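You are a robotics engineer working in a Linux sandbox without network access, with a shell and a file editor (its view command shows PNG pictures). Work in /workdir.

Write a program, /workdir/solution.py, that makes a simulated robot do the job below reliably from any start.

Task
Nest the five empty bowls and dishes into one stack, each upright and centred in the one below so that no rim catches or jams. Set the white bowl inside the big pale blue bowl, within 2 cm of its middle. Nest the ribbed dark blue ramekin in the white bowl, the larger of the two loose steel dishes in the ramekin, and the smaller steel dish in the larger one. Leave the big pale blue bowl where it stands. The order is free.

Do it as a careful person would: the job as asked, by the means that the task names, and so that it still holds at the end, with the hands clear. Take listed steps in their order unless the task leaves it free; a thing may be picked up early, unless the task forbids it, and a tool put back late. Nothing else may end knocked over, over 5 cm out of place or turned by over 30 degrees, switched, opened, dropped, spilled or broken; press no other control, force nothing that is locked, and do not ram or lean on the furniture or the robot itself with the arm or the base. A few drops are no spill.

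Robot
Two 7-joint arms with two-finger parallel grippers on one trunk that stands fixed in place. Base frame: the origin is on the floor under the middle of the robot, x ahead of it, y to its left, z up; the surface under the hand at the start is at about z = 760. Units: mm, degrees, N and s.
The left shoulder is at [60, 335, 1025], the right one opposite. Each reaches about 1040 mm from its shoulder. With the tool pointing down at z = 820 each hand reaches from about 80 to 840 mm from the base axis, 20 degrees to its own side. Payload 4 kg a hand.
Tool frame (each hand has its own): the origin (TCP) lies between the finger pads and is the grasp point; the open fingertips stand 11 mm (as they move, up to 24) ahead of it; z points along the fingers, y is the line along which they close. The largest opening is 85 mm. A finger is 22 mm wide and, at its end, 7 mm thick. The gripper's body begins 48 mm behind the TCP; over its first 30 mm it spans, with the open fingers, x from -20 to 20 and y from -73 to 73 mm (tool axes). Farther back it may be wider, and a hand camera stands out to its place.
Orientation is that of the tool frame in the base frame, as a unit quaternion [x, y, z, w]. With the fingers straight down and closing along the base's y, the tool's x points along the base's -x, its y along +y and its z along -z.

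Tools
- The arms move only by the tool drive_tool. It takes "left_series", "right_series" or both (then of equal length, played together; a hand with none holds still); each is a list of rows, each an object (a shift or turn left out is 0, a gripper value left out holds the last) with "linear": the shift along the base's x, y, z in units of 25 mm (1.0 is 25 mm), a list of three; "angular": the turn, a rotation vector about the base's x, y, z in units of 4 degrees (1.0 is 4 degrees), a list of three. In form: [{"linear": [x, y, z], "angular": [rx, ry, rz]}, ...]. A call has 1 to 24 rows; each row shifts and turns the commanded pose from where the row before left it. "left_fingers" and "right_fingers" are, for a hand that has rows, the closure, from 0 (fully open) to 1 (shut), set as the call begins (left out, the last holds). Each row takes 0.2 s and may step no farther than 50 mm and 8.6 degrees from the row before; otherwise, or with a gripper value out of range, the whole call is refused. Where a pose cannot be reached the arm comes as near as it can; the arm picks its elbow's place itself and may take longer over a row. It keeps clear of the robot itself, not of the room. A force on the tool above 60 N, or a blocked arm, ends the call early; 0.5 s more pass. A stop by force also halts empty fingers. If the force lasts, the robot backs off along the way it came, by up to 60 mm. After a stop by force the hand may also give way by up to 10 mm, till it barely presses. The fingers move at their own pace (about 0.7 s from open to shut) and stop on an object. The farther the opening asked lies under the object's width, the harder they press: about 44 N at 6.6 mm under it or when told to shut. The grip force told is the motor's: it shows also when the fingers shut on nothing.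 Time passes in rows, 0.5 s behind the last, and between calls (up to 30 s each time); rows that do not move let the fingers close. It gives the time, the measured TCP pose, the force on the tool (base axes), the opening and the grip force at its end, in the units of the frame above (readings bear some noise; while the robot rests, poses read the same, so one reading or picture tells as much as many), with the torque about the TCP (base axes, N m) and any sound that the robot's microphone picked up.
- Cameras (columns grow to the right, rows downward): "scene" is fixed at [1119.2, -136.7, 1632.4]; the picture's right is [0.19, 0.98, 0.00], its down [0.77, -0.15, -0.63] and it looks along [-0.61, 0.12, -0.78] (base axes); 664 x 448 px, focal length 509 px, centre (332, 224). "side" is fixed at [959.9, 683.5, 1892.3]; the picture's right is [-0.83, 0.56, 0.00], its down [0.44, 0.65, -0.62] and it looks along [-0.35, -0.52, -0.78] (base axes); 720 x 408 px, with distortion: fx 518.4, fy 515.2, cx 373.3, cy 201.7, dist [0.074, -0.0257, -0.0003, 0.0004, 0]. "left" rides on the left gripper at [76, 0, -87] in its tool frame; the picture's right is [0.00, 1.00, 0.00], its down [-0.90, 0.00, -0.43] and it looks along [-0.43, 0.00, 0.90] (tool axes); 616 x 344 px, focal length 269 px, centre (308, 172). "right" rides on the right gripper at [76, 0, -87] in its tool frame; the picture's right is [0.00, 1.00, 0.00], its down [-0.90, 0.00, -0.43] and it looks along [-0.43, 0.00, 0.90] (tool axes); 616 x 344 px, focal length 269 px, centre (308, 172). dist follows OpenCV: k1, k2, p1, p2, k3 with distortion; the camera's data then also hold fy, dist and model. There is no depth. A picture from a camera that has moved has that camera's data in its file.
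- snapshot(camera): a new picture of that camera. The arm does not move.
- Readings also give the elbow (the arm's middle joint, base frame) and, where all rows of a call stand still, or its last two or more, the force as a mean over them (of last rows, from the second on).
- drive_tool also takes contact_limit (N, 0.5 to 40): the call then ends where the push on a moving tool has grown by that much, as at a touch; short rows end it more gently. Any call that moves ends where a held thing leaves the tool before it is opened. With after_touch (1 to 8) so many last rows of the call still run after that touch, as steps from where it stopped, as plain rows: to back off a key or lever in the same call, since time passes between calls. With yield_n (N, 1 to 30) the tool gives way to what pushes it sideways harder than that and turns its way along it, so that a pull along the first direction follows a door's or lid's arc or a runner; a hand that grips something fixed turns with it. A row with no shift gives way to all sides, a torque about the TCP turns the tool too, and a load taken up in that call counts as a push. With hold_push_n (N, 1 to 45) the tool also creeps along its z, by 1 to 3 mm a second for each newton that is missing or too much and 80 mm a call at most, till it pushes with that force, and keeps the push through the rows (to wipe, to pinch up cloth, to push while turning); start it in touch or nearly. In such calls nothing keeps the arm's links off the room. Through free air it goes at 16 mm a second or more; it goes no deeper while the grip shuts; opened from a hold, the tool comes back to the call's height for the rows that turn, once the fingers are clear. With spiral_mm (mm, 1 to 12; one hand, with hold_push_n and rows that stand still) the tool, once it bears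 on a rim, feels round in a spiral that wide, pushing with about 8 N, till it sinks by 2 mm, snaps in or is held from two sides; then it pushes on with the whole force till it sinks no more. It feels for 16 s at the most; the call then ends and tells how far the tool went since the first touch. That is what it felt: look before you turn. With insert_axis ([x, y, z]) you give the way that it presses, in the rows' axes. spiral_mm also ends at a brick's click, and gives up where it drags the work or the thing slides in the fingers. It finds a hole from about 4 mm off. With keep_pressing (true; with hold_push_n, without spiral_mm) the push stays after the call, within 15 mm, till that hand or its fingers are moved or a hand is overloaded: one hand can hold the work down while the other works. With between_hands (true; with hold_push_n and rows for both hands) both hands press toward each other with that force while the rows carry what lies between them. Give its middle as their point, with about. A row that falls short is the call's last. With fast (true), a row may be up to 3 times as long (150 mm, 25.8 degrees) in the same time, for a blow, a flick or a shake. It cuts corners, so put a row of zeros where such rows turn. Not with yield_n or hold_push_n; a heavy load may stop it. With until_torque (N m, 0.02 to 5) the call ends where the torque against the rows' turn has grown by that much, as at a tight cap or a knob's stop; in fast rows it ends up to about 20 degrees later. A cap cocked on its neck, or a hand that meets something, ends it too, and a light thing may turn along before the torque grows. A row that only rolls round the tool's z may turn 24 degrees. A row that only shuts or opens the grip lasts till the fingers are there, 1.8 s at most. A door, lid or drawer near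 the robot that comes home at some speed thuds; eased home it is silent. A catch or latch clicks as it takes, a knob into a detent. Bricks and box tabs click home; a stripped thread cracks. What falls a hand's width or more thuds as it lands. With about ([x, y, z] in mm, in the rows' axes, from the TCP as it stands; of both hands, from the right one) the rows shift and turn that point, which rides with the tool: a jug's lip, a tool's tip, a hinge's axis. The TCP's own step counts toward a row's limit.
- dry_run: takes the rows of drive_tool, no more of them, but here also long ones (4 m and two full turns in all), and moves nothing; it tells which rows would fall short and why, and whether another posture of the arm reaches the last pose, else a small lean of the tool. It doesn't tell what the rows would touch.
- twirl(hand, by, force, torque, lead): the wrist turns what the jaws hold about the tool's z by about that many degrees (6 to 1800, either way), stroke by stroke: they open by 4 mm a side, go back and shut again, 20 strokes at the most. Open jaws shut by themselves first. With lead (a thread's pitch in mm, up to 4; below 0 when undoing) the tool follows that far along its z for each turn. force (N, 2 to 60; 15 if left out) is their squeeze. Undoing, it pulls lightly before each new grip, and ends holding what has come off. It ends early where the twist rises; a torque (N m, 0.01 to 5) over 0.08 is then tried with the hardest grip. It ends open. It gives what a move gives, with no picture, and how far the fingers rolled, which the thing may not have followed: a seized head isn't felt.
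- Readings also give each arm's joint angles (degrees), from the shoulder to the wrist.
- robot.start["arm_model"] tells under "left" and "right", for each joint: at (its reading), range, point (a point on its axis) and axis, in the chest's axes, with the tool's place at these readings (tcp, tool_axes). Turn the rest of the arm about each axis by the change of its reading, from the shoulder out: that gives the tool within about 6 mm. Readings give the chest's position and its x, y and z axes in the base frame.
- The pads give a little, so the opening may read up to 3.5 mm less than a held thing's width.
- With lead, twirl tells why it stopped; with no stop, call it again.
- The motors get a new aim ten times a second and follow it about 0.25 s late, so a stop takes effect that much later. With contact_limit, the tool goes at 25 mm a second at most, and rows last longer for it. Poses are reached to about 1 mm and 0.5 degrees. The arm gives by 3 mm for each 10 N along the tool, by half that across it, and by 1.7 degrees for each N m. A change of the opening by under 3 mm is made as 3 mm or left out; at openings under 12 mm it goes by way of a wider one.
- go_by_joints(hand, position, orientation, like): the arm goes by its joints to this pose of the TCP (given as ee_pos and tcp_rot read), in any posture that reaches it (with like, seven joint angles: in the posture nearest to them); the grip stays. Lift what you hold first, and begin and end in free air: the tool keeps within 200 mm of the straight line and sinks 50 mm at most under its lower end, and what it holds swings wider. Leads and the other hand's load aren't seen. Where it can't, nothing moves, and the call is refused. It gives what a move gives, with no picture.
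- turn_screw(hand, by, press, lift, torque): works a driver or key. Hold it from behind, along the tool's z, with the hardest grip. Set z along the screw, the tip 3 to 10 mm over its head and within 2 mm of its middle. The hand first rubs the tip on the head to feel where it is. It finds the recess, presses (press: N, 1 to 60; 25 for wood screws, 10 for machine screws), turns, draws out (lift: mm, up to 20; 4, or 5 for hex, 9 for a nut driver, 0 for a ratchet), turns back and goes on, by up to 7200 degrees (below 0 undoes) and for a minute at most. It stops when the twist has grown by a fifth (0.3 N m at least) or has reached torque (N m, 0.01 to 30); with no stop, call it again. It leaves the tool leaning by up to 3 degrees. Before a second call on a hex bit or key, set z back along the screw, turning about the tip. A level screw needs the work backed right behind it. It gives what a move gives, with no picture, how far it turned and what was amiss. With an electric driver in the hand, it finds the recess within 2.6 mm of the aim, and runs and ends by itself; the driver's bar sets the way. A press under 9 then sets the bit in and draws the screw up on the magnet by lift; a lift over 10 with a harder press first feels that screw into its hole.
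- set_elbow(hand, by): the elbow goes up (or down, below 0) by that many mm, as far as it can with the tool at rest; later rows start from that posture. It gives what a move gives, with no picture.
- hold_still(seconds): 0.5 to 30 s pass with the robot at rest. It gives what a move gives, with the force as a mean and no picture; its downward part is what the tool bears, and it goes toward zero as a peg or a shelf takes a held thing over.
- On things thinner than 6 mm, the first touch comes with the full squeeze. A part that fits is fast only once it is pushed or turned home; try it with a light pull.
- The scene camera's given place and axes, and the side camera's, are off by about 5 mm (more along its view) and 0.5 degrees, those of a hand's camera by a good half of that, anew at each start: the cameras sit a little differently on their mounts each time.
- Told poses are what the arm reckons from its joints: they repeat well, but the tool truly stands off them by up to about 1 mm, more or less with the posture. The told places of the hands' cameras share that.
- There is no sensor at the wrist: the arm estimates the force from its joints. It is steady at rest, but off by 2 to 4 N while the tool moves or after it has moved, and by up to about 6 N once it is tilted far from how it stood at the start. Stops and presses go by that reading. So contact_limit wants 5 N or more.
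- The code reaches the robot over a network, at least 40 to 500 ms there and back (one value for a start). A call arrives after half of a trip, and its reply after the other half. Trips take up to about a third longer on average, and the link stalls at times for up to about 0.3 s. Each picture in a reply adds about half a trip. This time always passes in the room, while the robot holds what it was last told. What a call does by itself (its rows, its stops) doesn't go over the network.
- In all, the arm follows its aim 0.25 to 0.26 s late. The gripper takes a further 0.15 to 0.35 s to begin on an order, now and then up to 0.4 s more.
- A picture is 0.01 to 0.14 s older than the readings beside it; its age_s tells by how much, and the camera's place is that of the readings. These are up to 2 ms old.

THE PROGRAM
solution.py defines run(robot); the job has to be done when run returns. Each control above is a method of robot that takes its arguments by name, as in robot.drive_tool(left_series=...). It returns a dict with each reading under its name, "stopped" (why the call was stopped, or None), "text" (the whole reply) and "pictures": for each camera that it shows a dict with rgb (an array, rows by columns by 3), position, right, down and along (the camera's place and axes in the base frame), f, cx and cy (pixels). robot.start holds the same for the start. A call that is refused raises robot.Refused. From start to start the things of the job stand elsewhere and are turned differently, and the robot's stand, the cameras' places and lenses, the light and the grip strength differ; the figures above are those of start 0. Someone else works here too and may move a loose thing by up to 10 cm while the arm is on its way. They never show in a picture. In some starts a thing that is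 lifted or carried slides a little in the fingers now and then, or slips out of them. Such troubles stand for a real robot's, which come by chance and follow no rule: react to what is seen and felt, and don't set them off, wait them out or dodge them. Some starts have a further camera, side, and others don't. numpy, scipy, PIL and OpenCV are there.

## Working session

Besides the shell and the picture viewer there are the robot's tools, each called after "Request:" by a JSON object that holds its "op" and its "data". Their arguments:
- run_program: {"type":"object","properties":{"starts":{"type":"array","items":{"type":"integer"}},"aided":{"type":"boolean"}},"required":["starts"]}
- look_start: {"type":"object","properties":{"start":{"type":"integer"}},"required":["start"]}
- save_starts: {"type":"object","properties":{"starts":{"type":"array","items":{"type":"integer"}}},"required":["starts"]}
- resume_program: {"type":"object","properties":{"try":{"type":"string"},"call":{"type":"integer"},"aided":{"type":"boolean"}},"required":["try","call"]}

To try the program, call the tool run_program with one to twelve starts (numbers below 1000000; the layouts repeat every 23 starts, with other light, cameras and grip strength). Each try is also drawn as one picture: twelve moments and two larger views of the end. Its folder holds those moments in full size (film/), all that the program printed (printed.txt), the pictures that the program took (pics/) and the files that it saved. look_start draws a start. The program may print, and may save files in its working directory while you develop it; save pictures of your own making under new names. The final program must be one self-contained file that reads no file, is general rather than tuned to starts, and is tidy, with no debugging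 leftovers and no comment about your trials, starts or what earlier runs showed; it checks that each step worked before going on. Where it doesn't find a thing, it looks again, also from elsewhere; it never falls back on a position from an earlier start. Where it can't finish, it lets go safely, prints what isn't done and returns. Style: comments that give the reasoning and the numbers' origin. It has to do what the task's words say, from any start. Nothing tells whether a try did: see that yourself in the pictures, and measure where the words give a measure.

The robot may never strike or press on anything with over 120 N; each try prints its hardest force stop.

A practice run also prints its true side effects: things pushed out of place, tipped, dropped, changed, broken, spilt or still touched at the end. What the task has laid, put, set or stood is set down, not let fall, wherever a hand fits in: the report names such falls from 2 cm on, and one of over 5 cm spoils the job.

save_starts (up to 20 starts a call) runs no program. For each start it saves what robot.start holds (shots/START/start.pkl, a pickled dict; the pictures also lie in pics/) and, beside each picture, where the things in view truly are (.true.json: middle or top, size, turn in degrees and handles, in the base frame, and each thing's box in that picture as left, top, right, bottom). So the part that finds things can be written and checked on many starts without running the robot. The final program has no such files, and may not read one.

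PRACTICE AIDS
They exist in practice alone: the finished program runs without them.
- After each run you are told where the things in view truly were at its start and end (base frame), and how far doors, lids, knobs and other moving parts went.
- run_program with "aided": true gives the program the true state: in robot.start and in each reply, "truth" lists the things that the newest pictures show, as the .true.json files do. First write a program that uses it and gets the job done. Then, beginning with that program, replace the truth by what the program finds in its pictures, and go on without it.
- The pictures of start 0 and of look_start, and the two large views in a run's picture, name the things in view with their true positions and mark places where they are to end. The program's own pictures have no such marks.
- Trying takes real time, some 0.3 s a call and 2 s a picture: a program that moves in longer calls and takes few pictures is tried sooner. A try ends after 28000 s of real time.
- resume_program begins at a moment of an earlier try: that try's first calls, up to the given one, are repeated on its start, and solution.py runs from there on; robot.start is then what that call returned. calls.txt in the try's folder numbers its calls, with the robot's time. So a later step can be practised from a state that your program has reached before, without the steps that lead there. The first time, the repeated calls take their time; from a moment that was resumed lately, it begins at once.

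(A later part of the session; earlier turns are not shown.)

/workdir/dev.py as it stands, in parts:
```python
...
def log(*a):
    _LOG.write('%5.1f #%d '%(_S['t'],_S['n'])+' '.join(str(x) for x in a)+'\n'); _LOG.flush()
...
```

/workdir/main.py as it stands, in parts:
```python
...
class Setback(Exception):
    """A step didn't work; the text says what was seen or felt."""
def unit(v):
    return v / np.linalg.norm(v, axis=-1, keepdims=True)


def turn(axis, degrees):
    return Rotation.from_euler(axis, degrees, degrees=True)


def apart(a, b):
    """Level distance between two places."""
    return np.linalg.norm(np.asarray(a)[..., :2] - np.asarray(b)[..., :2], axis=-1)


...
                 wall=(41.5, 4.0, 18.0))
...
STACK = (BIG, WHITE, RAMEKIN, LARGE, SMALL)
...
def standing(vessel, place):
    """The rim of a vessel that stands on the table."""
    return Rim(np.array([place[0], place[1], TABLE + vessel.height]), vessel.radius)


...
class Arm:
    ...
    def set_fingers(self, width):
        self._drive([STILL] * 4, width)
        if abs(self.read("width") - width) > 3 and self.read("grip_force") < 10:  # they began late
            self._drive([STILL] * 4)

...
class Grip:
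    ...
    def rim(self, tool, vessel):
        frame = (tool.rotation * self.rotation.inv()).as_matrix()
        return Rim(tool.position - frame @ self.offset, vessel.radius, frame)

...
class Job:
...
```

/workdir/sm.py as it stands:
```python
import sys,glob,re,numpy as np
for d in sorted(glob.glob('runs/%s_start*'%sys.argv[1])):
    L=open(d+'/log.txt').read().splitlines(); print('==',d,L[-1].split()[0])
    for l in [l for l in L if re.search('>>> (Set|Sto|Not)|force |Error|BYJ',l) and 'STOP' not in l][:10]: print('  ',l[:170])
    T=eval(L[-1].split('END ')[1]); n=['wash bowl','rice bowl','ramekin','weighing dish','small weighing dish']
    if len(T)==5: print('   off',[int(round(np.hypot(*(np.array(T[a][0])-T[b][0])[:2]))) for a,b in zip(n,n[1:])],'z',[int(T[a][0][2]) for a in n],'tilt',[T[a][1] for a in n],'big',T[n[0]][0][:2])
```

Request:
{"op": "run_program", "data": {"starts": [21,44,37,30,38], "aided": true}}

```text
start 21: the program ran to its end; ended at 462 s after 276 calls; force stops 0; side effects: none; picture: runs/013_start21/film.png
truly, at the start (base frame, mm): rice bowl middle [708.0, 428.0, 783.0], turned 22.0 degrees; wash bowl top [664.0, 131.0, 767.0], turned 37.0 degrees; ramekin middle [740.0, -330.0, 783.0], turned -18.0 degrees; weighing dish middle [932.0, 254.0, 771.0], turned 97.0 degrees; small weighing dish middle [618.0, -254.0, 768.0], turned -45.0 degrees
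truly, at the end (base frame, mm): rice bowl middle [664.0, 130.0, 790.0], turned -9.0 degrees; wash bowl top [664.0, 131.0, 767.0], turned 37.0 degrees; ramekin middle [664.0, 130.0, 815.0], turned -3.0 degrees; weighing dish middle [664.0, 130.0, 810.0], turned 52.0 degrees; small weighing dish middle [665.0, 131.0, 812.0], turned -15.0 degrees
truly, parts that move: tare key slides from 0 (shut) to 1 (open) mm: -0 at the start, -0 to -0 on the way, -0 at the end; mode key slides from 0 (shut) to 1 (open) mm: -0 at the start, -0 to -0 on the way, -0 at the end; power key slides from 0 (shut) to 1 (open) mm: -0 at the start, -0 to -0 on the way, -0 at the end; left work table drawer slides from 0 (shut) to 661 (open) mm: 0 at the start, 0 to 0 on the way, 0 at the end; tester slider slides from 0 (shut) to 20 (open) mm: 0 at the start, 0 to 0 on the way, 0 at the end; weight case lid turns from 0 (shut) to 92 (open) degrees: -0 at the start, -0 to -0 on the way, -0 at the end; tester needle turns from -44 (shut) to 46 (open) degrees: -44 at the start, -44 to -44 on the way, -44 at the end

start 44: the program ran to its end; ended at 503 s after 267 calls; force stops 0; side effects: none; picture: runs/013_start44/film.png
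truly, at the start (base frame, mm): rice bowl middle [708.0, 428.0, 783.0], turned 22.0 degrees; wash bowl top [664.0, 131.0, 767.0], turned 37.0 degrees; ramekin middle [740.0, -330.0, 783.0], turned -18.0 degrees; weighing dish middle [932.0, 254.0, 771.0], turned 97.0 degrees; small weighing dish middle [618.0, -254.0, 768.0], turned -45.0 degrees; wash bowl middle [664.0, 131.0, 788.0], turned 37.0 degrees
truly, at the end (base frame, mm): rice bowl middle [663.0, 130.0, 790.0], turned -8.0 degrees; wash bowl top [664.0, 131.0, 767.0], turned 37.0 degrees; ramekin middle [663.0, 130.0, 816.0], turned -10.0 degrees; weighing dish middle [663.0, 129.0, 811.0], turned 81.0 degrees; small weighing dish middle [663.0, 128.0, 813.0], turned -14.0 degrees
truly, parts that move: tare key slides from 0 (shut) to 1 (open) mm: -0 at the start, -0 to -0 on the way, -0 at the end; mode key slides from 0 (shut) to 1 (open) mm: -0 at the start, -0 to -0 on the way, -0 at the end; power key slides from 0 (shut) to 1 (open) mm: -0 at the start, -0 to -0 on the way, -0 at the end; left work table drawer slides from 0 (shut) to 661 (open) mm: 0 at the start, 0 to 0 on the way, 0 at the end; tester slider slides from 0 (shut) to 20 (open) mm: 0 at the start, 0 to 0 on the way, 0 at the end; weight case lid turns from 0 (shut) to 92 (open) degrees: -0 at the start, -0 to -0 on the way, -0 at the end; tester needle turns from -44 (shut) to 46 (open) degrees: -44 at the start, -44 to -44 on the way, -44 at the end

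start 37: the program ran to its end; ended at 330 s after 182 calls; force stops 0; side effects: none; picture: runs/013_start37/film.png
truly, at the start (base frame, mm): rice bowl middle [510.0, 367.0, 783.0], turned 117.0 degrees; wash bowl top [610.0, 26.0, 767.0], turned -168.0 degrees; ramekin middle [548.0, -206.0, 783.0], turned -142.0 degrees; weighing dish middle [609.0, 205.0, 771.0], turned 168.0 degrees; small weighing dish middle [673.0, -199.0, 768.0], turned 98.0 degrees; wash bowl middle [610.0, 26.0, 788.0], turned -168.0 degrees; tester slider middle [744.0, -337.0, 777.0], slid to 0.0 (shut 0.0, open 20.0); battery tester middle [766.0, -370.0, 770.0], turned -90.0 degrees; calibration weight middle [846.0, -129.0, 795.0], turned -74.0 degrees
truly, at the end (base frame, mm): rice bowl middle [610.0, 26.0, 790.0], turned 87.0 degrees; wash bowl top [610.0, 26.0, 767.0], turned -168.0 degrees; ramekin middle [610.0, 26.0, 815.0], turned -97.0 degrees; weighing dish middle [609.0, 25.0, 811.0], turned 153.0 degrees; small weighing dish middle [609.0, 24.0, 813.0], turned 114.0 degrees
truly, parts that move: tester slider slides from 0 (shut) to 20 (open) mm: 0 at the start, 0 to 0 on the way, 0 at the end; tare key slides from 0 (shut) to 1 (open) mm: -0 at the start, -0 to -0 on the way, -0 at the end; mode key slides from 0 (shut) to 1 (open) mm: -0 at the start, -0 to -0 on the way, -0 at the end; power key slides from 0 (shut) to 1 (open) mm: -0 at the start, -0 to -0 on the way, -0 at the end; tester needle turns from -44 (shut) to 46 (open) degrees: -44 at the start, -44 to -44 on the way, -44 at the end; case hook turns from 0 (shut) to 70 (open) degrees: 0 at the start, 0 to 0 on the way, 0 at the end

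start 30: the program ran to its end; ended at 423 s after 225 calls; force stops 0; side effects: none; picture: runs/013_start30/film.png
truly, at the start (base frame, mm): rice bowl middle [660.0, 217.0, 783.0], turned -83.0 degrees; wash bowl top [596.0, -36.0, 767.0], turned -70.0 degrees; ramekin middle [596.0, -496.0, 783.0], turned -84.0 degrees; weighing dish middle [809.0, 255.0, 771.0], turned -57.0 degrees; small weighing dish middle [720.0, -200.0, 768.0], turned -90.0 degrees; wash bowl middle [596.0, -36.0, 788.0], turned -70.0 degrees
truly, at the end (base frame, mm): rice bowl middle [596.0, -38.0, 790.0], turned -98.0 degrees; wash bowl top [595.0, -36.0, 767.0], turned -70.0 degrees; ramekin middle [596.0, -38.0, 815.0], turned -40.0 degrees; weighing dish middle [596.0, -38.0, 811.0], turned 33.0 degrees; small weighing dish middle [595.0, -38.0, 812.0], turned -75.0 degrees
truly, parts that move: tare key slides from 0 (shut) to 1 (open) mm: -0 at the start, -0 to -0 on the way, -0 at the end; mode key slides from 0 (shut) to 1 (open) mm: -0 at the start, -0 to -0 on the way, -0 at the end; power key slides from 0 (shut) to 1 (open) mm: -0 at the start, -0 to -0 on the way, -0 at the end; tester slider slides from 0 (shut) to 20 (open) mm: 0 at the start, 0 to 0 on the way, 0 at the end; left work table drawer slides from 0 (shut) to 661 (open) mm: 0 at the start, 0 to 0 on the way, 0 at the end; case hook turns from 0 (shut) to 70 (open) degrees: 0 at the start, 0 to 0 on the way, 0 at the end; weight case lid turns from 0 (shut) to 92 (open) degrees: -0 at the start, -0 to -0 on the way, -0 at the end; right balance pan turns from 0 (shut) to 8 (open) degrees: 0 at the start, 0 to 0 on the way, 0 at the end

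start 38: the program ran to its end; ended at 365 s after 217 calls; force stops 0; side effects: none; picture: runs/013_start38/film.png
truly, at the start (base frame, mm): rice bowl middle [688.0, 293.0, 783.0], turned -89.0 degrees; wash bowl top [674.0, -49.0, 767.0], turned 50.0 degrees; ramekin middle [596.0, -317.0, 783.0], turned -131.0 degrees; weighing dish middle [748.0, 155.0, 771.0], turned -52.0 degrees; small weighing dish middle [732.0, -348.0, 768.0], turned -98.0 degrees; wash bowl middle [674.0, -49.0, 788.0], turned 50.0 degrees
truly, at the end (base frame, mm): rice bowl middle [673.0, -49.0, 790.0], turned -120.0 degrees; ramekin middle [673.0, -49.0, 815.0], turned -71.0 degrees; weighing dish middle [673.0, -50.0, 811.0], turned -67.0 degrees; small weighing dish middle [672.0, -49.0, 813.0], turned -156.0 degrees
truly, parts that move: tare key slides from 0 (shut) to 1 (open) mm: -0 at the start, -0 to -0 on the way, -0 at the end; mode key slides from 0 (shut) to 1 (open) mm: -0 at the start, -0 to -0 on the way, -0 at the end; power key slides from 0 (shut) to 1 (open) mm: -0 at the start, -0 to -0 on the way, -0 at the end; tester slider slides from 0 (shut) to 20 (open) mm: 0 at the start, 0 to 0 on the way, 0 at the end; case hook turns from 0 (shut) to 70 (open) degrees: 0 at the start, 0 to 0 on the way, 0 at the end; weight case lid turns from 0 (shut) to 92 (open) degrees: -0 at the start, -0 to -0 on the way, -0 at the end; tester needle turns from -44 (shut) to 46 (open) degrees: -44 at the start, -44 to -44 on the way, -44 at the end
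```

```bash
cd /workdir; python3 sm.py 013
```

```text
== runs/013_start21 461.8
   118.5 #66 >>> Setback with the ramekin: the ramekin has been moved.
   off [1, 0, 0, 1] z [788, 790, 815, 810, 812] tilt [0, 0, 1, 1, 1] big [664.0, 131.0]
== runs/013_start30 423.3
   off [2, 0, 0, 1] z [788, 790, 815, 811, 812] tilt [0, 0, 1, 1, 1] big [595.0, -36.0]
== runs/013_start37 330.4
     8.2 #2 BYJOINTS from [133.9, -38.7, 83.5, 83.8, 39.0, 98.8, 135.0]
    16.6 #3 BYJOINTS None [-36.6, 12.2, -11.6, 98.1, 2.6, 69.9, -1.7] [399.6, 502.6, 1019.4]
   off [0, 0, 1, 1] z [788, 790, 815, 811, 813] tilt [0, 0, 1, 1, 1] big [610.0, 26.0]
== runs/013_start38 365.3
   off [1, 0, 1, 1] z [788, 790, 815, 811, 813] tilt [0, 0, 1, 1, 1] big [674.0, -49.0]
== runs/013_start44 503.0
   416.7 #220 >>> Setback with the smaller steel dish: the smaller steel dish has been moved.
   off [1, 0, 1, 1] z [788, 790, 816, 811, 813] tilt [0, 0, 1, 1, 1] big [664.0, 131.0]
```

```bash
cd /workdir && cp main.py clean_v4.py && cat > inj.py <<'E'

# ======================= FAULT INJECTION (practice only) =======================
_J={}
_PLANS={
 (573,-69):[('drop',WHITE,75),('drop',RAMEKIN,0)],
 (623,-52):[('belief',WHITE),('belief',RAMEKIN),('belief',LARGE),('belief',SMALL)],
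 (563,-134):[('survey',SMALL),('survey',WHITE),('noside',)],
 (595,117):[('drop',LARGE,170),('drop',SMALL,12),('drop',WHITE,20)],
 (605,-115):[('drop',RAMEKIN,25),('drop',LARGE,12),('drop',WHITE,160)],
}
_init=Job.__init__
def _i(s,robot):
    c=_S['truth']['wash bowl']['centre']; _J['plan']=list(_PLANS.get((int(c[0]),int(c[1])),[])); _J['job']=s
    if ('noside',) in _J['plan']: robot.start['pictures'].pop('side',None)
    _init(s,robot)
Job.__init__=_i
_survey=Job.survey
def _sv(s):
    _survey(s)
    for k,p in enumerate(_J['plan']):
        if p[0]=='survey': s.rims[p[1]]=standing(p[1],(830,-50) if k==0 else (760,-420)); log('>>> Set INJECT survey',p[1].name)
Job.survey=_sv
_pick=Job.pick_up
def _pk(s,arm,vessel,*a):
    _pick(s,arm,vessel,*a)
    if ('belief',vessel) in _J['plan']:
        _J['plan'].remove(('belief',vessel)); d=unit((s.rims[vessel].centre-s.rims[BIG].centre)*[1,1,0]); d=turn('z',[0,30,-60,70,-20][STACK.index(vessel)]).apply(d)
        for v in s.nested: s.rims[v]=replace(s.rims[v],centre=s.rims[v].centre+70*d)
        log('>>> Set INJECT belief',(70*d).round())
Job.pick_up=_pk
_go=Arm.go
def _g(s,*goals,**k):
    j=_J['job']
    if j.load and k.get('speed')==90:
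        _,v,grip,_=j.load
        for p in _J['plan']:
            if p[0]=='drop' and p[1] is v:
                near=[i for i,g in enumerate(goals) if apart(grip.rim(g,v).centre,j.rims[BIG].centre)<=p[2]+3]
                if near:
                    _J['plan'].remove(p); _go(s,*goals[:near[0]+1],**k); log('>>> Set INJECT drop',v.name,p[2])
                    s.set_fingers(14); s.set_fingers(grip.holding)
                    if grip.kind!='within': raise Setback('the held thing left the tool')
                    goals=goals[near[0]:]; break
    _go(s,*goals,**k)
Arm.go=_g
E
cat main.py dev.py inj.py > solution.py
```

```text
(no output)
```

Request:
{"op": "run_program", "data": {"starts": [0,1,10,6,9], "aided": true}}

```text
start 0: the program ran to its end; ended at 748 s after 371 calls; force stops 0; side effects: none; picture: runs/014_start0/film.png
truly, at the start (base frame, mm): rice bowl middle [545.0, 153.0, 783.0], turned -11.0 degrees; wash bowl top [573.0, -69.0, 767.0], turned 153.0 degrees; ramekin middle [593.0, -398.0, 783.0], turned -64.0 degrees; weighing dish middle [684.0, 335.0, 771.0], turned -124.0 degrees; small weighing dish middle [682.0, -241.0, 768.0], turned -134.0 degrees; wash bowl middle [573.0, -69.0, 788.0], turned 153.0 degrees; tester slider middle [794.0, -387.0, 777.0], slid to 0.0 (shut 0.0, open 20.0)
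truly, at the end (base frame, mm): rice bowl middle [543.0, 45.0, 789.0], turned 116.0 degrees; wash bowl top [574.0, -70.0, 767.0], turned 152.0 degrees; ramekin middle [593.0, -398.0, 783.0], turned -64.0 degrees; weighing dish middle [684.0, 335.0, 771.0], turned -124.0 degrees; small weighing dish middle [682.0, -241.0, 768.0], turned -134.0 degrees
truly, parts that move: tester slider slides from 0 (shut) to 20 (open) mm: 0 at the start, 0 to 0 on the way, 0 at the end; tare key slides from 0 (shut) to 1 (open) mm: -0 at the start, -0 to -0 on the way, -0 at the end; mode key slides from 0 (shut) to 1 (open) mm: -0 at the start, -0 to -0 on the way, -0 at the end; power key slides from 0 (shut) to 1 (open) mm: -0 at the start, -0 to -0 on the way, -0 at the end; left work table drawer slides from 0 (shut) to 661 (open) mm: 0 at the start, 0 to 0 on the way, 0 at the end; case hook turns from 0 (shut) to 70 (open) degrees: 0 at the start, 0 to 0 on the way, 0 at the end; weight case lid turns from 0 (shut) to 92 (open) degrees: -0 at the start, -0 to -0 on the way, -0 at the end; tester needle turns from -44 (shut) to 46 (open) degrees: -44 at the start, -44 to -44 on the way, -44 at the end

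start 1: the program ran to its end; ended at 423 s after 221 calls; force stops 0; side effects: none; picture: runs/014_start1/film.png
truly, at the start (base frame, mm): rice bowl middle [664.0, 110.0, 783.0], turned -166.0 degrees; wash bowl top [623.0, -52.0, 767.0], turned 84.0 degrees; ramekin middle [630.0, -434.0, 783.0], turned -22.0 degrees; weighing dish middle [643.0, 433.0, 771.0], turned 20.0 degrees; small weighing dish middle [720.0, -212.0, 768.0], turned -170.0 degrees; wash bowl middle [623.0, -52.0, 788.0], turned 84.0 degrees
truly, at the end (base frame, mm): rice bowl middle [622.0, -53.0, 790.0], turned 162.0 degrees; wash bowl top [623.0, -52.0, 767.0], turned 84.0 degrees; ramekin middle [622.0, -53.0, 816.0], turned 19.0 degrees; weighing dish middle [625.0, -50.0, 811.0], turned -25.0 degrees; small weighing dish middle [625.0, -50.0, 813.0], turned -152.0 degrees
truly, parts that move: tester slider slides from 0 (shut) to 20 (open) mm: 0 at the start, 0 to 0 on the way, 0 at the end; tare key slides from 0 (shut) to 1 (open) mm: -0 at the start, -0 to -0 on the way, -0 at the end; mode key slides from 0 (shut) to 1 (open) mm: -0 at the start, -0 to -0 on the way, -0 at the end; power key slides from 0 (shut) to 1 (open) mm: -0 at the start, -0 to -0 on the way, -0 at the end; left work table drawer slides from 0 (shut) to 661 (open) mm: 0 at the start, 0 to 0 on the way, 0 at the end; case hook turns from 0 (shut) to 70 (open) degrees: 0 at the start, 0 to 0 on the way, 0 at the end; weight case lid turns from 0 (shut) to 92 (open) degrees: -0 at the start, -0 to -0 on the way, -0 at the end; tester needle turns from -44 (shut) to 46 (open) degrees: -44 at the start, -44 to -44 on the way, -44 at the end

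start 10: the program ran to its end; ended at 462 s after 267 calls; force stops 0; side effects: none; picture: runs/014_start10/film.png
truly, at the start (base frame, mm): rice bowl middle [610.0, 172.0, 783.0], turned 53.0 degrees; wash bowl top [563.0, -134.0, 767.0], turned -103.0 degrees; ramekin middle [630.0, -406.0, 783.0], turned -7.0 degrees; weighing dish middle [607.0, 342.0, 771.0], turned -48.0 degrees; small weighing dish middle [619.0, -287.0, 768.0], turned -2.0 degrees; wash bowl middle [563.0, -134.0, 788.0], turned -103.0 degrees; tester slider middle [744.0, -387.0, 777.0], slid to 0.0 (shut 0.0, open 20.0)
truly, at the end (base frame, mm): rice bowl middle [563.0, -135.0, 790.0], turned 38.0 degrees; wash bowl top [563.0, -134.0, 767.0], turned -103.0 degrees; ramekin middle [563.0, -136.0, 816.0], turned 38.0 degrees; weighing dish middle [562.0, -135.0, 811.0], turned -93.0 degrees; small weighing dish middle [562.0, -135.0, 813.0], turned 7.0 degrees; tester slider middle [744.0, -387.0, 777.0], slid to 0.0 (shut 0.0, open 20.0); beaker middle [770.0, 615.0, 795.0], turned -90.0 degrees
truly, parts that move: tester slider slides from 0 (shut) to 20 (open) mm: 0 at the start, 0 to 0 on the way, 0 at the end; tare key slides from 0 (shut) to 1 (open) mm: -0 at the start, -0 to -0 on the way, -0 at the end; mode key slides from 0 (shut) to 1 (open) mm: -0 at the start, -0 to -0 on the way, -0 at the end; power key slides from 0 (shut) to 1 (open) mm: -0 at the start, -0 to -0 on the way, -0 at the end; case hook turns from 0 (shut) to 70 (open) degrees: 0 at the start, 0 to 0 on the way, 0 at the end; weight case lid turns from 0 (shut) to 92 (open) degrees: -0 at the start, -0 to -0 on the way, -0 at the end; tester needle turns from -44 (shut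) to 46 (open) degrees: -44 at the start, -44 to -44 on the way, -44 at the end; left work table drawer slides from 0 (shut) to 661 (open) mm: 0 at the start, 0 to 0 on the way, 0 at the end

start 6: the program ran to its end; ended at 218 s after 126 calls; force stops 0; side effects: rice bowl was dropped, not set down; picture: runs/014_start6/film.png
truly, at the start (base frame, mm): rice bowl middle [552.0, 338.0, 783.0], turned -144.0 degrees; wash bowl top [595.0, 117.0, 767.0], turned -128.0 degrees; ramekin middle [578.0, -402.0, 783.0], turned 138.0 degrees; weighing dish middle [732.0, 367.0, 771.0], turned 17.0 degrees; small weighing dish middle [660.0, -236.0, 768.0], turned -169.0 degrees; wash bowl middle [595.0, 117.0, 788.0], turned -128.0 degrees; teaspoon middle [850.0, 420.0, 767.0], turned -82.0 degrees; tester slider middle [794.0, -387.0, 777.0], slid to 0.0 (shut 0.0, open 20.0); calibration weight middle [896.0, -179.0, 795.0], turned -74.0 degrees
truly, at the end (base frame, mm): rice bowl middle [587.0, 129.0, 790.0], turned -162.0 degrees; wash bowl top [592.0, 118.0, 767.0], turned -128.0 degrees; ramekin middle [578.0, -402.0, 783.0], turned 138.0 degrees; weighing dish middle [732.0, 367.0, 771.0], turned 17.0 degrees; small weighing dish middle [660.0, -236.0, 768.0], turned -169.0 degrees
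truly, parts that move: tester slider slides from 0 (shut) to 20 (open) mm: 0 at the start, 0 to 0 on the way, 0 at the end; tare key slides from 0 (shut) to 1 (open) mm: -0 at the start, -0 to -0 on the way, -0 at the end; mode key slides from 0 (shut) to 1 (open) mm: -0 at the start, -0 to -0 on the way, -0 at the end; power key slides from 0 (shut) to 1 (open) mm: -0 at the start, -0 to -0 on the way, -0 at the end

start 9: the program ran to its end; ended at 554 s after 266 calls; force stops 0; side effects: none; picture: runs/014_start9/film.png
truly, at the start (base frame, mm): rice bowl middle [606.0, 117.0, 783.0], turned -73.0 degrees; wash bowl top [605.0, -115.0, 767.0], turned 89.0 degrees; ramekin middle [707.0, -265.0, 783.0], turned 166.0 degrees; weighing dish middle [575.0, 257.0, 771.0], turned 9.0 degrees; small weighing dish middle [574.0, -424.0, 768.0], turned -77.0 degrees; wash bowl middle [605.0, -115.0, 788.0], turned 89.0 degrees; tester slider middle [794.0, -437.0, 777.0], slid to 0.0 (shut 0.0, open 20.0)
truly, at the end (base frame, mm): rice bowl middle [605.0, -115.0, 790.0], turned -94.0 degrees; ramekin middle [605.0, -115.0, 815.0], turned -174.0 degrees; weighing dish middle [604.0, -113.0, 811.0], turned -17.0 degrees; small weighing dish middle [605.0, -113.0, 813.0], turned -45.0 degrees
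truly, parts that move: tester slider slides from 0 (shut) to 20 (open) mm: 0 at the start, 0 to 0 on the way, 0 at the end; tare key slides from 0 (shut) to 1 (open) mm: -0 at the start, -0 to -0 on the way, -0 at the end; mode key slides from 0 (shut) to 1 (open) mm: -0 at the start, -0 to -0 on the way, -0 at the end; power key slides from 0 (shut) to 1 (open) mm: -0 at the start, -0 to -0 on the way, -0 at the end; left work table drawer slides from 0 (shut) to 661 (open) mm: 0 at the start, 0 to 0 on the way, 0 at the end; case hook turns from 0 (shut) to 70 (open) degrees: 0 at the start, 0 to 0 on the way, 0 at the end; tester needle turns from -44 (shut) to 46 (open) degrees: -44 at the start, -44 to -44 on the way, -44 at the end; weight case lid turns from 0 (shut) to 92 (open) degrees: -0 at the start, -0 to -0 on the way, -0 at the end
```

```bash
cd /workdir && cp clean_v4.py solution.py; python3 sm.py 014 | cut -c1-150
```

```text
== runs/014_start0 748.4
    50.0 #27 >>> Set INJECT drop white bowl 75
    53.5 #29 >>> Setback with the white bowl: the held thing left the tool.
   156.1 #82 >>> Setback with the white bowl: the white bowl wasn't found standing upright.
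   254.3 #130 >>> Setback with the white bowl: the white bowl wasn't found standing upright.
   352.5 #178 >>> Setback with the white bowl: the white bowl wasn't found standing upright.
   462.6 #232 >>> Setback with the white bowl: the white bowl wasn't found standing upright.
   560.1 #280 >>> Setback with the white bowl: the white bowl wasn't found standing upright.
   657.9 #328 >>> Setback with the white bowl: the white bowl wasn't found standing upright.
   744.4 #370 >>> Setback with the white bowl: the white bowl wasn't found standing upright.
   748.4 #371 >>> Not nested: white bowl, ramekin, larger steel dish, smaller steel dish.
   off [119, 446, 739, 576] z [788, 789, 783, 771, 768] tilt [0, 18, 0, 0, 0] big [574.0, -70.0]
== runs/014_start1 422.7
    44.7 #22 >>> Set INJECT belief [-19.  67.   0.]
    48.0 #24 >>> Setback with the white bowl: the big bowl isn't seen under the hand.
   201.1 #103 >>> Set INJECT belief [-60. -36.   0.]
   289.6 #151 >>> Set INJECT belief [-65.  27.   0.]
   378.8 #198 >>> Set INJECT belief [ 14. -69.   0.]
   off [1, 0, 4, 0] z [788, 790, 816, 811, 813] tilt [0, 0, 2, 2, 2] big [623.0, -52.0]
== runs/014_start10 462.1
     0.0 #0 >>> Set INJECT survey smaller steel dish
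     0.0 #0 >>> Set INJECT survey white bowl
    47.5 #25 >>> Setback with the white bowl: the white bowl wasn't where it had been.
   159.6 #88 >>> Setback with the ramekin: stopped in row 6 (right hand): the held thing left the tool; the commanded pose is now the measured one.
   358.2 #205 >>> Setback with the smaller steel dish: the smaller steel dish wasn't where it had been.
   385.5 #222 >>> Setback with the smaller steel dish: the smaller steel dish has been moved.
   off [1, 1, 1, 0] z [788, 790, 816, 811, 813] tilt [0, 0, 1, 1, 1] big [563.0, -134.0]
== runs/014_start6 218.3
    47.4 #27 >>> Set INJECT drop white bowl 20
    50.9 #29 >>> Setback with the white bowl: the held thing left the tool.
    78.1 #46 >>> Setback with the white bowl: stopped in row 6 (left hand): the force on the tool changed by as much as was asked; the commanded pose 
   100.6 #59 >>> Setback with the white bowl: stopped in row 6 (left hand): the force on the tool changed by as much as was asked; the commanded pose 
   123.3 #72 >>> Setback with the white bowl: stopped in row 6 (left hand): the force on the tool changed by as much as was asked; the commanded pose 
   145.9 #85 >>> Setback with the white bowl: stopped in row 5 (left hand): the force on the tool changed by as much as was asked; the commanded pose 
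   168.5 #98 >>> Setback with the white bowl: stopped in row 6 (left hand): the force on the tool changed by as much as was asked; the commanded pose 
   191.1 #111 >>> Setback with the white bowl: stopped in row 5 (left hand): the force on the tool changed by as much as was asked; the commanded pose
   213.7 #124 >>> Setback with the white bowl: stopped in row 6 (left hand): the force on the tool changed by as much as was asked; the commanded pose
   218.3 #126 >>> Not nested: white bowl, ramekin, larger steel dish, smaller steel dish.
   off [12, 531, 784, 607] z [788, 790, 783, 771, 768] tilt [0, 0, 0, 0, 0] big [592.0, 118.0]
== runs/014_start9 553.6
    58.2 #27 >>> Set INJECT drop white bowl 160
    62.4 #29 >>> Setback with the white bowl: the held thing left the tool.
   204.3 #97 >>> Set INJECT drop ramekin 25
   208.7 #99 >>> Setback with the ramekin: the held thing left the tool.
   412.1 #199 >>> Set INJECT drop larger steel dish 12
   418.7 #203 >>> Setback with the larger steel dish: the larger steel dish isn't seen in the fingers.
   off [0, 0, 2, 1] z [788, 790, 815, 811, 813] tilt [0, 0, 1, 1, 1] big [605.0, -115.0]
```

```bash
cd /workdir && wc -l main.py && sed -n 1,420p main.py
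```

```text
1022 main.py
"""Nest five bowls and dishes into one stack, from the biggest up.

Every vessel is known by its rim, a circle of known size that is fitted to the
edges in the pictures. The two china pieces are pinched at the wall. No finger
fits between a steel dish and what it goes into, so the dishes are held from
within by spread fingertips, which lets them be set right down.

Units: mm, degrees, N; places are in the base frame.
"""
from collections import Counter
from contextlib import suppress
from dataclasses import dataclass, field, replace
from typing import Callable, NamedTuple

import cv2
import numpy as np
from scipy.spatial.transform import Rotation

TABLE = 760.0  # height of the work surface, from the task
UP = np.array([0.0, 0.0, 1.0])
DOWN = Rotation.from_quat([0, 1, 0, 0])  # fingers straight down
STILL = {"linear": [0, 0, 0]}  # a row that lets time pass


class Setback(Exception):
    """A step didn't work; the text says what was seen or felt."""


def unit(v):
    return v / np.linalg.norm(v, axis=-1, keepdims=True)


def turn(axis, degrees):
    return Rotation.from_euler(axis, degrees, degrees=True)


def apart(a, b):
    """Level distance between two places."""
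    return np.linalg.norm(np.asarray(a)[..., :2] - np.asarray(b)[..., :2], axis=-1)


def tip_ahead(width):
    """How far the fingertips stand ahead of the TCP. They swing on 57 mm links:
    11 mm when open, 24 mm when shut."""
    return np.sqrt(56.8 ** 2 - (width / 2 - 5.4) ** 2) - 32.0


class Pose(NamedTuple):
    position: np.ndarray
    rotation: Rotation

    def raised(self, by):
        return Pose(self.position + by * UP, self.rotation)

    def drawn_back(self, by):
        return Pose(self.position - self.rotation.apply([0, 0, by]), self.rotation)

    def place_of(self, points):
        """Base-frame places of points given in the tool frame."""
        return self.position + self.rotation.apply(points)


def difference(a, b):
    """Distance and angle between two poses."""
    return np.linalg.norm(a.position - b.position), np.degrees((a.rotation * b.rotation.inv()).magnitude())


# ---------------------------------------------------------------- the vessels
# What a rim looks like. The arguments are the slopes, per pixel outward, of log
# brightness and of log(blue / red); ratios don't care about exposure or colour
# cast. The divisors are the slopes of a faint but clear edge, so 1 means "edge".

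def on_wood(light, cool):
    """Grey, white or blue inside, warmer wood outside; brightness goes either way."""
    return -cool / 0.04 + np.minimum(np.abs(light) / 0.15, 0.7)


def white_to_blue(light, cool):
    """The ramekin's white lining meets its blue glaze on top of the rim."""
    return np.minimum(cool / 0.03, 0.5 - light / 0.04)


def white_on_blue(light, cool):
    return -light / 0.05 + cool / 0.06


def bright_in_dark(light, cool):
    """A nested steel dish is ringed by a shaded gap."""
    return -light / 0.07


def on_anything(light, cool):
    """A lip is lit from above, so outward it gets darker or the tint changes; where it
    gets brighter, that is the lip's inner edge."""
    return np.hypot(np.minimum(light, 0) / 0.06, cool / 0.04)


@dataclass(frozen=True)
class Vessel:
    name: str
    radius: float  # of the edge that is seen, measured in close pictures
    height: float
    seat: float  # how high its foot stands over that of the vessel below, by touch
    alone: Callable  # how its rim looks on the table,
    nested: Callable  # on top of the stack,
    held: Callable  # and in the hand, against any background
    off_centre: float = 0.0  # the most that still counts as centred
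    wall: tuple = None  # china: radius of the wall's middle at the rim, its flare, pinch depth
    spread: float = None  # steel: opening at which the fingertips meet the wall from within


BIG = Vessel("big pale blue bowl", 78.0, 56.0, 0.0, on_wood, on_wood, on_anything)
WHITE = Vessel("white bowl", 52.0, 46.0, 7.0, on_wood, white_on_blue, on_anything, 10.0, wall=(50.0, 17.0, 16.0))
RAMEKIN = Vessel("ramekin", 42.9, 46.0, 26.0, white_to_blue, white_to_blue, white_to_blue, 7.0,
                 wall=(41.5, 4.0, 18.0))
LARGE = Vessel("larger steel dish", 33.7, 21.0, 7.3, on_wood, bright_in_dark, on_anything, 7.0, spread=44.0)
SMALL = Vessel("smaller steel dish", 27.8, 17.0, 4.2, on_wood, bright_in_dark, on_anything, 6.0, spread=32.0)
STACK = (BIG, WHITE, RAMEKIN, LARGE, SMALL)


@dataclass
class Rim:
    """A circle in space. A step is [shift x, y, z, tilt about x, y] in its own frame."""
    centre: np.ndarray
    radius: float
    frame: np.ndarray = field(default_factory=lambda: np.eye(3))
    support: float = 0.0  # the share of it, where in view, that lies on an edge

    @property
    def axis(self):
        return self.frame[:, 2]

    @property
    def tilt(self):
        return np.degrees(np.arccos(min(self.axis[2], 1.0)))

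    def _stepped(self, steps):
        tilts = Rotation.from_rotvec(np.c_[steps[:, 3:5], np.zeros(len(steps))], degrees=True)
        return self.centre + steps[:, :3] @ self.frame.T, self.frame @ tilts.as_matrix()

    def moved(self, step):
        centres, frames = self._stepped(np.array([step], float))
        return replace(self, centre=centres[0], frame=frames[0])

    def spun(self, degrees):
        return replace(self, frame=self.frame @ turn("z", degrees).as_matrix())

    def points(self, count, steps=np.zeros((1, 5)), grow=0.0):
        """Points round the circle, one set for each step."""
        centres, frames = self._stepped(steps)
        angles = np.arange(count) * 2 * np.pi / count
        flat = (self.radius + grow) * np.c_[np.cos(angles), np.sin(angles), np.zeros(count)]
        return centres[:, None] + flat @ frames.transpose(0, 2, 1)


def standing(vessel, place):
    """The rim of a vessel that stands on the table."""
    return Rim(np.array([place[0], place[1], TABLE + vessel.height]), vessel.radius)


def nested_in(vessel, below):
    """The rim of a vessel that sits level and centred in the rim below."""
    level = STACK.index(vessel)
    height = TABLE + sum(v.seat for v in STACK[:level + 1]) + vessel.height
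    depth = max(below.centre[2] - height, 0.0)
    return Rim(np.r_[(below.centre - depth * below.axis)[:2], height], vessel.radius)


# --------------------------------------------------------------------- seeing

class View:
    """One picture, with its camera and its colour slopes."""

    def __init__(self, picture, mount=np.zeros(3)):
        self.origin = np.array(picture["position"], float)
        self.axes = np.array([picture[k] for k in ("right", "down", "along")], float)
        self.focal = np.array([picture["f"], picture.get("fy", picture["f"])])
        self.middle = np.array([picture["cx"], picture["cy"]]) - 0.5  # pixel centres lie at halves
        self.dist = picture.get("dist")
        self.mount = mount  # how far the camera is off its told place, in its own axes
        # The blur and the floor of 15 keep the grain of dark parts from making edges.
        log = np.log(cv2.GaussianBlur(picture["rgb"].astype(np.float32), (0, 0), 0.8) + 15)
        light, cool = log.mean(axis=2), log[..., 2] - log[..., 0]
        self.colour = np.dstack([light, cool, log[..., 1] - light])
        self.slopes = np.dstack([cv2.Sobel(c, -1, dx, 1 - dx, scale=1 / 8)
                                 for c in (light, cool) for dx in (1, 0)])
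        self.free = np.zeros(light.shape, np.uint8)
        self.free[3:-3, 3:-3] = 1

    def hide(self, points):
        """Leave out the part of the picture that a body with these corners covers."""
        hull = cv2.convexHull(self.project(np.reshape(points, (-1, 3))).astype(np.int32))
        cv2.fillConvexPoly(self.free, hull, 0)
        cv2.polylines(self.free, [hull], True, 0, 5)

    def hide_fingers(self, tool, width):
        # Pad, its back, inner and outer link; each end is (half width, y from, y to, z).
        y, tip = width / 2 - 1, tip_ahead(width)
        parts = (((12, y, y + 10, tip + 1), (12, y, y + 10, tip - 39)),
                 ((8, y, y + 15, tip - 6), (8, y, y + 18, tip - 39)),
                 ((19, y, y + 16, tip - 41), (19, 6, 28, -62)),
                 ((13, y + 12, y + 36, tip - 46), (13, 50, 70, -75)))
        for side in (-1, 1):
            for part in parts:
                self.hide(tool.place_of([(sign * x, side * y, z) for x, *ys, z in part
                                         for sign in (-1, 1) for y in ys]))

    def project(self, points):
        local = (points - self.origin) @ self.axes.T - self.mount
        xy = np.clip(local[..., :2] / np.maximum(local[..., 2:], 1.0), -9, 9)
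        if self.dist is not None:
            k1, k2, p1, p2, k3 = self.dist
            r2 = np.minimum((xy * xy).sum(-1, keepdims=True), 1.0)  # the model ends at the corners
            skew = p2 * xy[..., :1] + p1 * xy[..., 1:]
            xy = xy * (1 + r2 * (k1 + r2 * (k2 + r2 * k3)) + 2 * skew) + r2 * [p2, p1]
        return xy * self.focal + self.middle

    @staticmethod
    def sample(image, pixels):
        rows = pixels.astype(np.float32)
        return np.concatenate([cv2.remap(image, rows[i:i + 30000], None, cv2.INTER_LINEAR)  # remap's row limit
                               for i in range(0, len(rows), 30000)])

    def outline(self, points):
        """Pixels of closed curves, and the way out of the curve at each."""
        pixels = self.project(points)
        along = np.roll(pixels, -1, axis=-2) - np.roll(pixels, 1, axis=-2)
        across = unit(np.stack([along[..., 1], -along[..., 0]], axis=-1) + 1e-9)
        outward = (across * (pixels - pixels.mean(axis=-2, keepdims=True))).sum(axis=(-1, -2), keepdims=True)
        return pixels, across * np.sign(outward)

    def edge(self, pixels, outward, look):
        """How much like the rim each pixel looks, and whether it is in view. A slope
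        along the curve counts against it: that is print, grain or clutter."""
        light_x, light_y, cool_x, cool_y = np.moveaxis(self.sample(self.slopes, pixels), -1, 0)
        x, y = outward[..., 0], outward[..., 1]
        strength = look(light_x * x + light_y * y, cool_x * x + cool_y * y)
        crosswise = np.hypot((light_x * y - light_y * x) / 0.1, (cool_x * y - cool_y * x) / 0.04)
        free = self.sample(self.free, pixels) > 0
        return np.maximum(strength - crosswise, 0) * free, free


# Grain and clutter give a rim a support of 0.3 or so; a true one, seen close, 0.5 to 1.
FOUND = 0.45
FAINT = 0.35  # enough where the rim is known to be near, as in the hand
HINT = 0.25  # enough to be worth a closer look
LEAST_SEEN = 0.4  # a rim that shows less than this share of itself is marked down


def rate(rim, steps, views, look, count=32):
    """Score from 0 to 1 of the rim at each of these steps."""
    scores = []
    for first in range(0, len(steps), 10000):
        points = rim.points(count, steps[first:first + 10000])
        edges = [view.edge(*view.outline(points), look) for view in views]
        total = sum(np.tanh(strength).sum(-1) for strength, _ in edges)
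        seen = sum(free.sum(-1) for _, free in edges)
        scores.append(total / np.maximum(seen, LEAST_SEEN * count * len(views)))
    return np.concatenate(scores)


def refine(rim, step, views, look, slack):
    """Pull the rim from this step onto the nearest edges by least squares, in a window
    that shrinks from 3 pixels to 1. slack is how large each part of a step is likely to be."""
    count, offsets = 90, np.arange(-8, 8.1, 0.5)
    slack = np.maximum(slack, 1e-3)
    for window in np.geomspace(3.0, 0.9, 7):
        rows, gaps, hits, seen = [np.diag(1 / slack)], [-step / slack], 0.0, 0
        for view in views:
            pixels, outward = view.outline(rim.points(count, step[None])[0])
            strength, free = view.edge(pixels[:, None] + offsets[:, None] * outward[:, None], outward[:, None], look)
            free = free[:, np.abs(offsets) <= 2].all(axis=1)
            before, here, after = strength[:, :-2], strength[:, 1:-1], strength[:, 2:]
            bend = np.maximum(2 * here - before - after, 1e-6)
            where = offsets[1:-1] + 0.25 * np.clip((after - before) / bend, -1, 1)  # top of a parabola
            peak = (here > before) & (here >= after) & free[:, None]
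            vote = peak * np.tanh(here) ** 2 * np.exp(-0.5 * (where / window) ** 2)
            weight, gap = vote.max(axis=1), where[np.arange(count), vote.argmax(axis=1)]
            nudged = view.project(rim.points(count, step + 0.1 * np.eye(5)))
            slope = ((nudged - pixels) * outward).sum(-1).T / 0.1
            trust = np.sqrt(weight) / 2.0  # neighbours err alike, so each counts as 2 pixels of noise
            rows.append(slope * trust[:, None])
            gaps.append(gap * trust)
            hits, seen = hits + weight.sum(), seen + free.sum()
        step = step + np.linalg.lstsq(np.vstack(rows), np.concatenate(gaps), rcond=None)[0]
    return replace(rim.moved(step), support=hits / max(seen, LEAST_SEEN * count * len(views)))


def find(rim, views, look, scope, slack=None):
    """The best fitting rim within scope (a step, either way) of this one."""
    scope = np.array(scope, float)
    basin = np.array([1.5, 1.5, 4.0, 6.0, 6.0])  # a guess this near already meets the edges
    random = np.random.default_rng(0)
    count = int(np.clip(3 * np.prod(np.maximum(scope / basin, 1)), 600, 200000))
    steps = random.uniform(-1, 1, (count, 5)) * scope
    for keep, share in ((max(count // 400, 12), 1.0), (8, 0.4)):
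        best = steps[np.argsort(-rate(rim, steps, views, look))[:keep]]
        jitter = random.uniform(-1, 1, (40, *best.shape)) * np.minimum(basin, scope) * share
        steps = np.vstack([best, (best + jitter).reshape(-1, 5)])
    best = steps[rate(rim, steps, views, look).argmax()]
    return refine(rim, best, views, look, scope if slack is None else slack)


def camera_offset(rim, views, look):
    """How far a hand's camera is off its told place (some 3 mm, more along its view).
    That error turns with the hand while the rim stays, at its known height, so
    pictures from three sides tell it. None if the rim isn't seen in them all."""
    seen = [find(rim, [view], look, (15, 15, 15, 0, 0)) for view in views]
    if min(one.support for one in seen) < FOUND:
        return None
    terms = np.vstack([np.c_[np.eye(3, 2), -view.axes.T] for view in views])
    misses = np.concatenate([one.centre - rim.centre for one in seen])
    return np.linalg.lstsq(terms, misses, rcond=None)[0][2:]


def likely_places(vessel, views):
    """Places within reach where the vessel may stand, the likeliest first, from far views."""
    pitch = 4.0  # two pixels of the fixed cameras
    xs, ys = np.arange(350, 1080, pitch), np.arange(-720, 720, pitch)
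    grid = np.stack(np.meshgrid(xs, ys, indexing="ij"), axis=-1).reshape(-1, 2)
    steps = np.c_[grid, np.zeros((len(grid), 3))]
    rim = standing(vessel, (0, 0))
    inner, outer = rim.points(8, steps, -0.45 * rim.radius), rim.points(8, steps, 14)
    total, seen = np.zeros((2, len(xs), len(ys)))
    leeway = np.ones((5, 5), np.uint8)  # the cameras disagree by some 8 mm
    for view in views:
        inside = view.project(inner)
        shown = (view.sample(view.free, inside) > 0).mean(axis=1) > 0.7
        cooler = (np.median(view.sample(view.colour, inside)[..., 1], axis=1)
                  - np.percentile(view.sample(view.colour, view.project(outer))[..., 1], 40, axis=1))
        score = np.clip(cooler / 0.15, 0, 1) * shown  # all five are less red than wood within
        tried = score > 0.2
        score[~tried] = 0
        if tried.any():
            score[tried] *= rate(rim, steps[tried], [view], vessel.alone)
        score = score.reshape(total.shape)
        total += cv2.dilate(score, leeway) + 0.1 * score
        seen += cv2.dilate(shown.reshape(total.shape).astype(np.uint8), leeway)
    mean = (total / (seen + 0.5)).ravel()
    places = []
    for _ in range(6):
        places.append(grid[mean.argmax()])
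        mean[apart(grid, places[-1]) < 50] = -1
    return places


def clutter(views, spots, radius):
    """For each spot, how far the colours round it stray from those of the bare table."""
    discs = np.hstack([Rim(TABLE * UP, r).points(16, np.c_[spots, np.zeros((len(spots), 3))])
                       for r in np.linspace(8, radius, 5)])
    total, seen = np.zeros((2, len(spots)))
    for view in views:
        pixels = view.project(discs)
        shown = (view.sample(view.free, pixels) > 0).all(axis=1)
        if shown.any():
            tints = view.sample(view.colour, pixels)[..., 1:]
            stray = np.linalg.norm((tints - np.median(tints[shown], axis=(0, 1))) * [1, 2], axis=-1)
            total += np.percentile(stray, 95, axis=1) * shown
            seen += shown
    return np.where(seen > 0, total / np.maximum(seen, 1), 1.0)


# ------------------------------------------------------------------- the arms

class Arm:
    REACH = 724.0  # shoulder to wrist; the links make 735, and a straight arm is ill to steer
    FARTHEST = 980.0  # level distance at which a hand that leans 60 degrees still gets to the table
    WRIST = 309.5  # wrist to TCP, from the arm model
    CAMERA = np.array([76.0, 0.0, -87.0])  # in the tool frame
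    PLAIN = [-40, 15, -15, 95, 5, 70, 0]  # joints at rest: elbow up and a little out, wrist bent down

    def __init__(self, robot, side, readings):
        self.robot, self.side, self.readings = robot, side, readings
        self.shoulder = np.array([60.0, 335.0 if side == "left" else -335.0, 1025.0])
        model = robot.start["arm_model"][side]
        self.roll_sign = -np.sign(np.dot(model["axis"][6], model["tool_axes"][2]))
        self.rest = np.array([400.0, 1.5 * self.shoulder[1], 1020.0])  # off the table, at its own side
        self.mount = None  # the camera's offset, once it has been measured
        self.stuck = False  # its last move fell short

    def read(self, name):
        return self.readings[f"{self.side}_{name}"]

    @property
    def pose(self):
        return Pose(np.array(self.read("ee_pos"), float), Rotation.from_quat(self.read("tcp_rot")))

    def bearing(self, position):
        return np.degrees(np.arctan2(*(position - self.shoulder)[1::-1]))

    def stretch(self, pose):
        return np.linalg.norm(pose.drawn_back(self.WRIST).position - self.shoulder)

    def roll_and_lean(self, pose):
        """Split the tool's turn into its lean (a rotation vector) and its roll. At a
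        roll of 0 or 360 the camera's side faces the shoulder, and there the last
        joint has its stop, so rolls are kept between and never taken the short way."""
        lean = Rotation.align_vectors([pose.rotation.apply([0, 0, 1])], [-UP])[0]
        x, y, _ = (lean.inv() * pose.rotation).apply([-1, 0, 0])
        return (np.degrees(np.arctan2(y, x)) - self.bearing(pose.position)) % 360, lean.as_rotvec()

    def posed(self, position, roll, lean=(0, 0, 0)):
        return Pose(position, Rotation.from_rotvec(lean) * turn("z", roll + self.bearing(position)) * DOWN)

    @property
    def roll(self):
        """The roll now; near the stop, the last joint tells which side of it the hand is on."""
        by_joint = 180 + self.roll_sign * self.read("joint angles")[6]
        return by_joint + (self.roll_and_lean(self.pose)[0] - by_joint + 180) % 360 - 180

    def _call(self, control, **arguments):
        try:
            reply = control(**arguments)
        except self.robot.Refused as refusal:
            raise Setback(f"a move of the {self.side} arm was refused: {refusal}") from None
        self.readings.update(reply)
        if reply["stopped"]:
            raise Setback(reply["stopped"])

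    def _drive(self, rows, width=None, **options):
```

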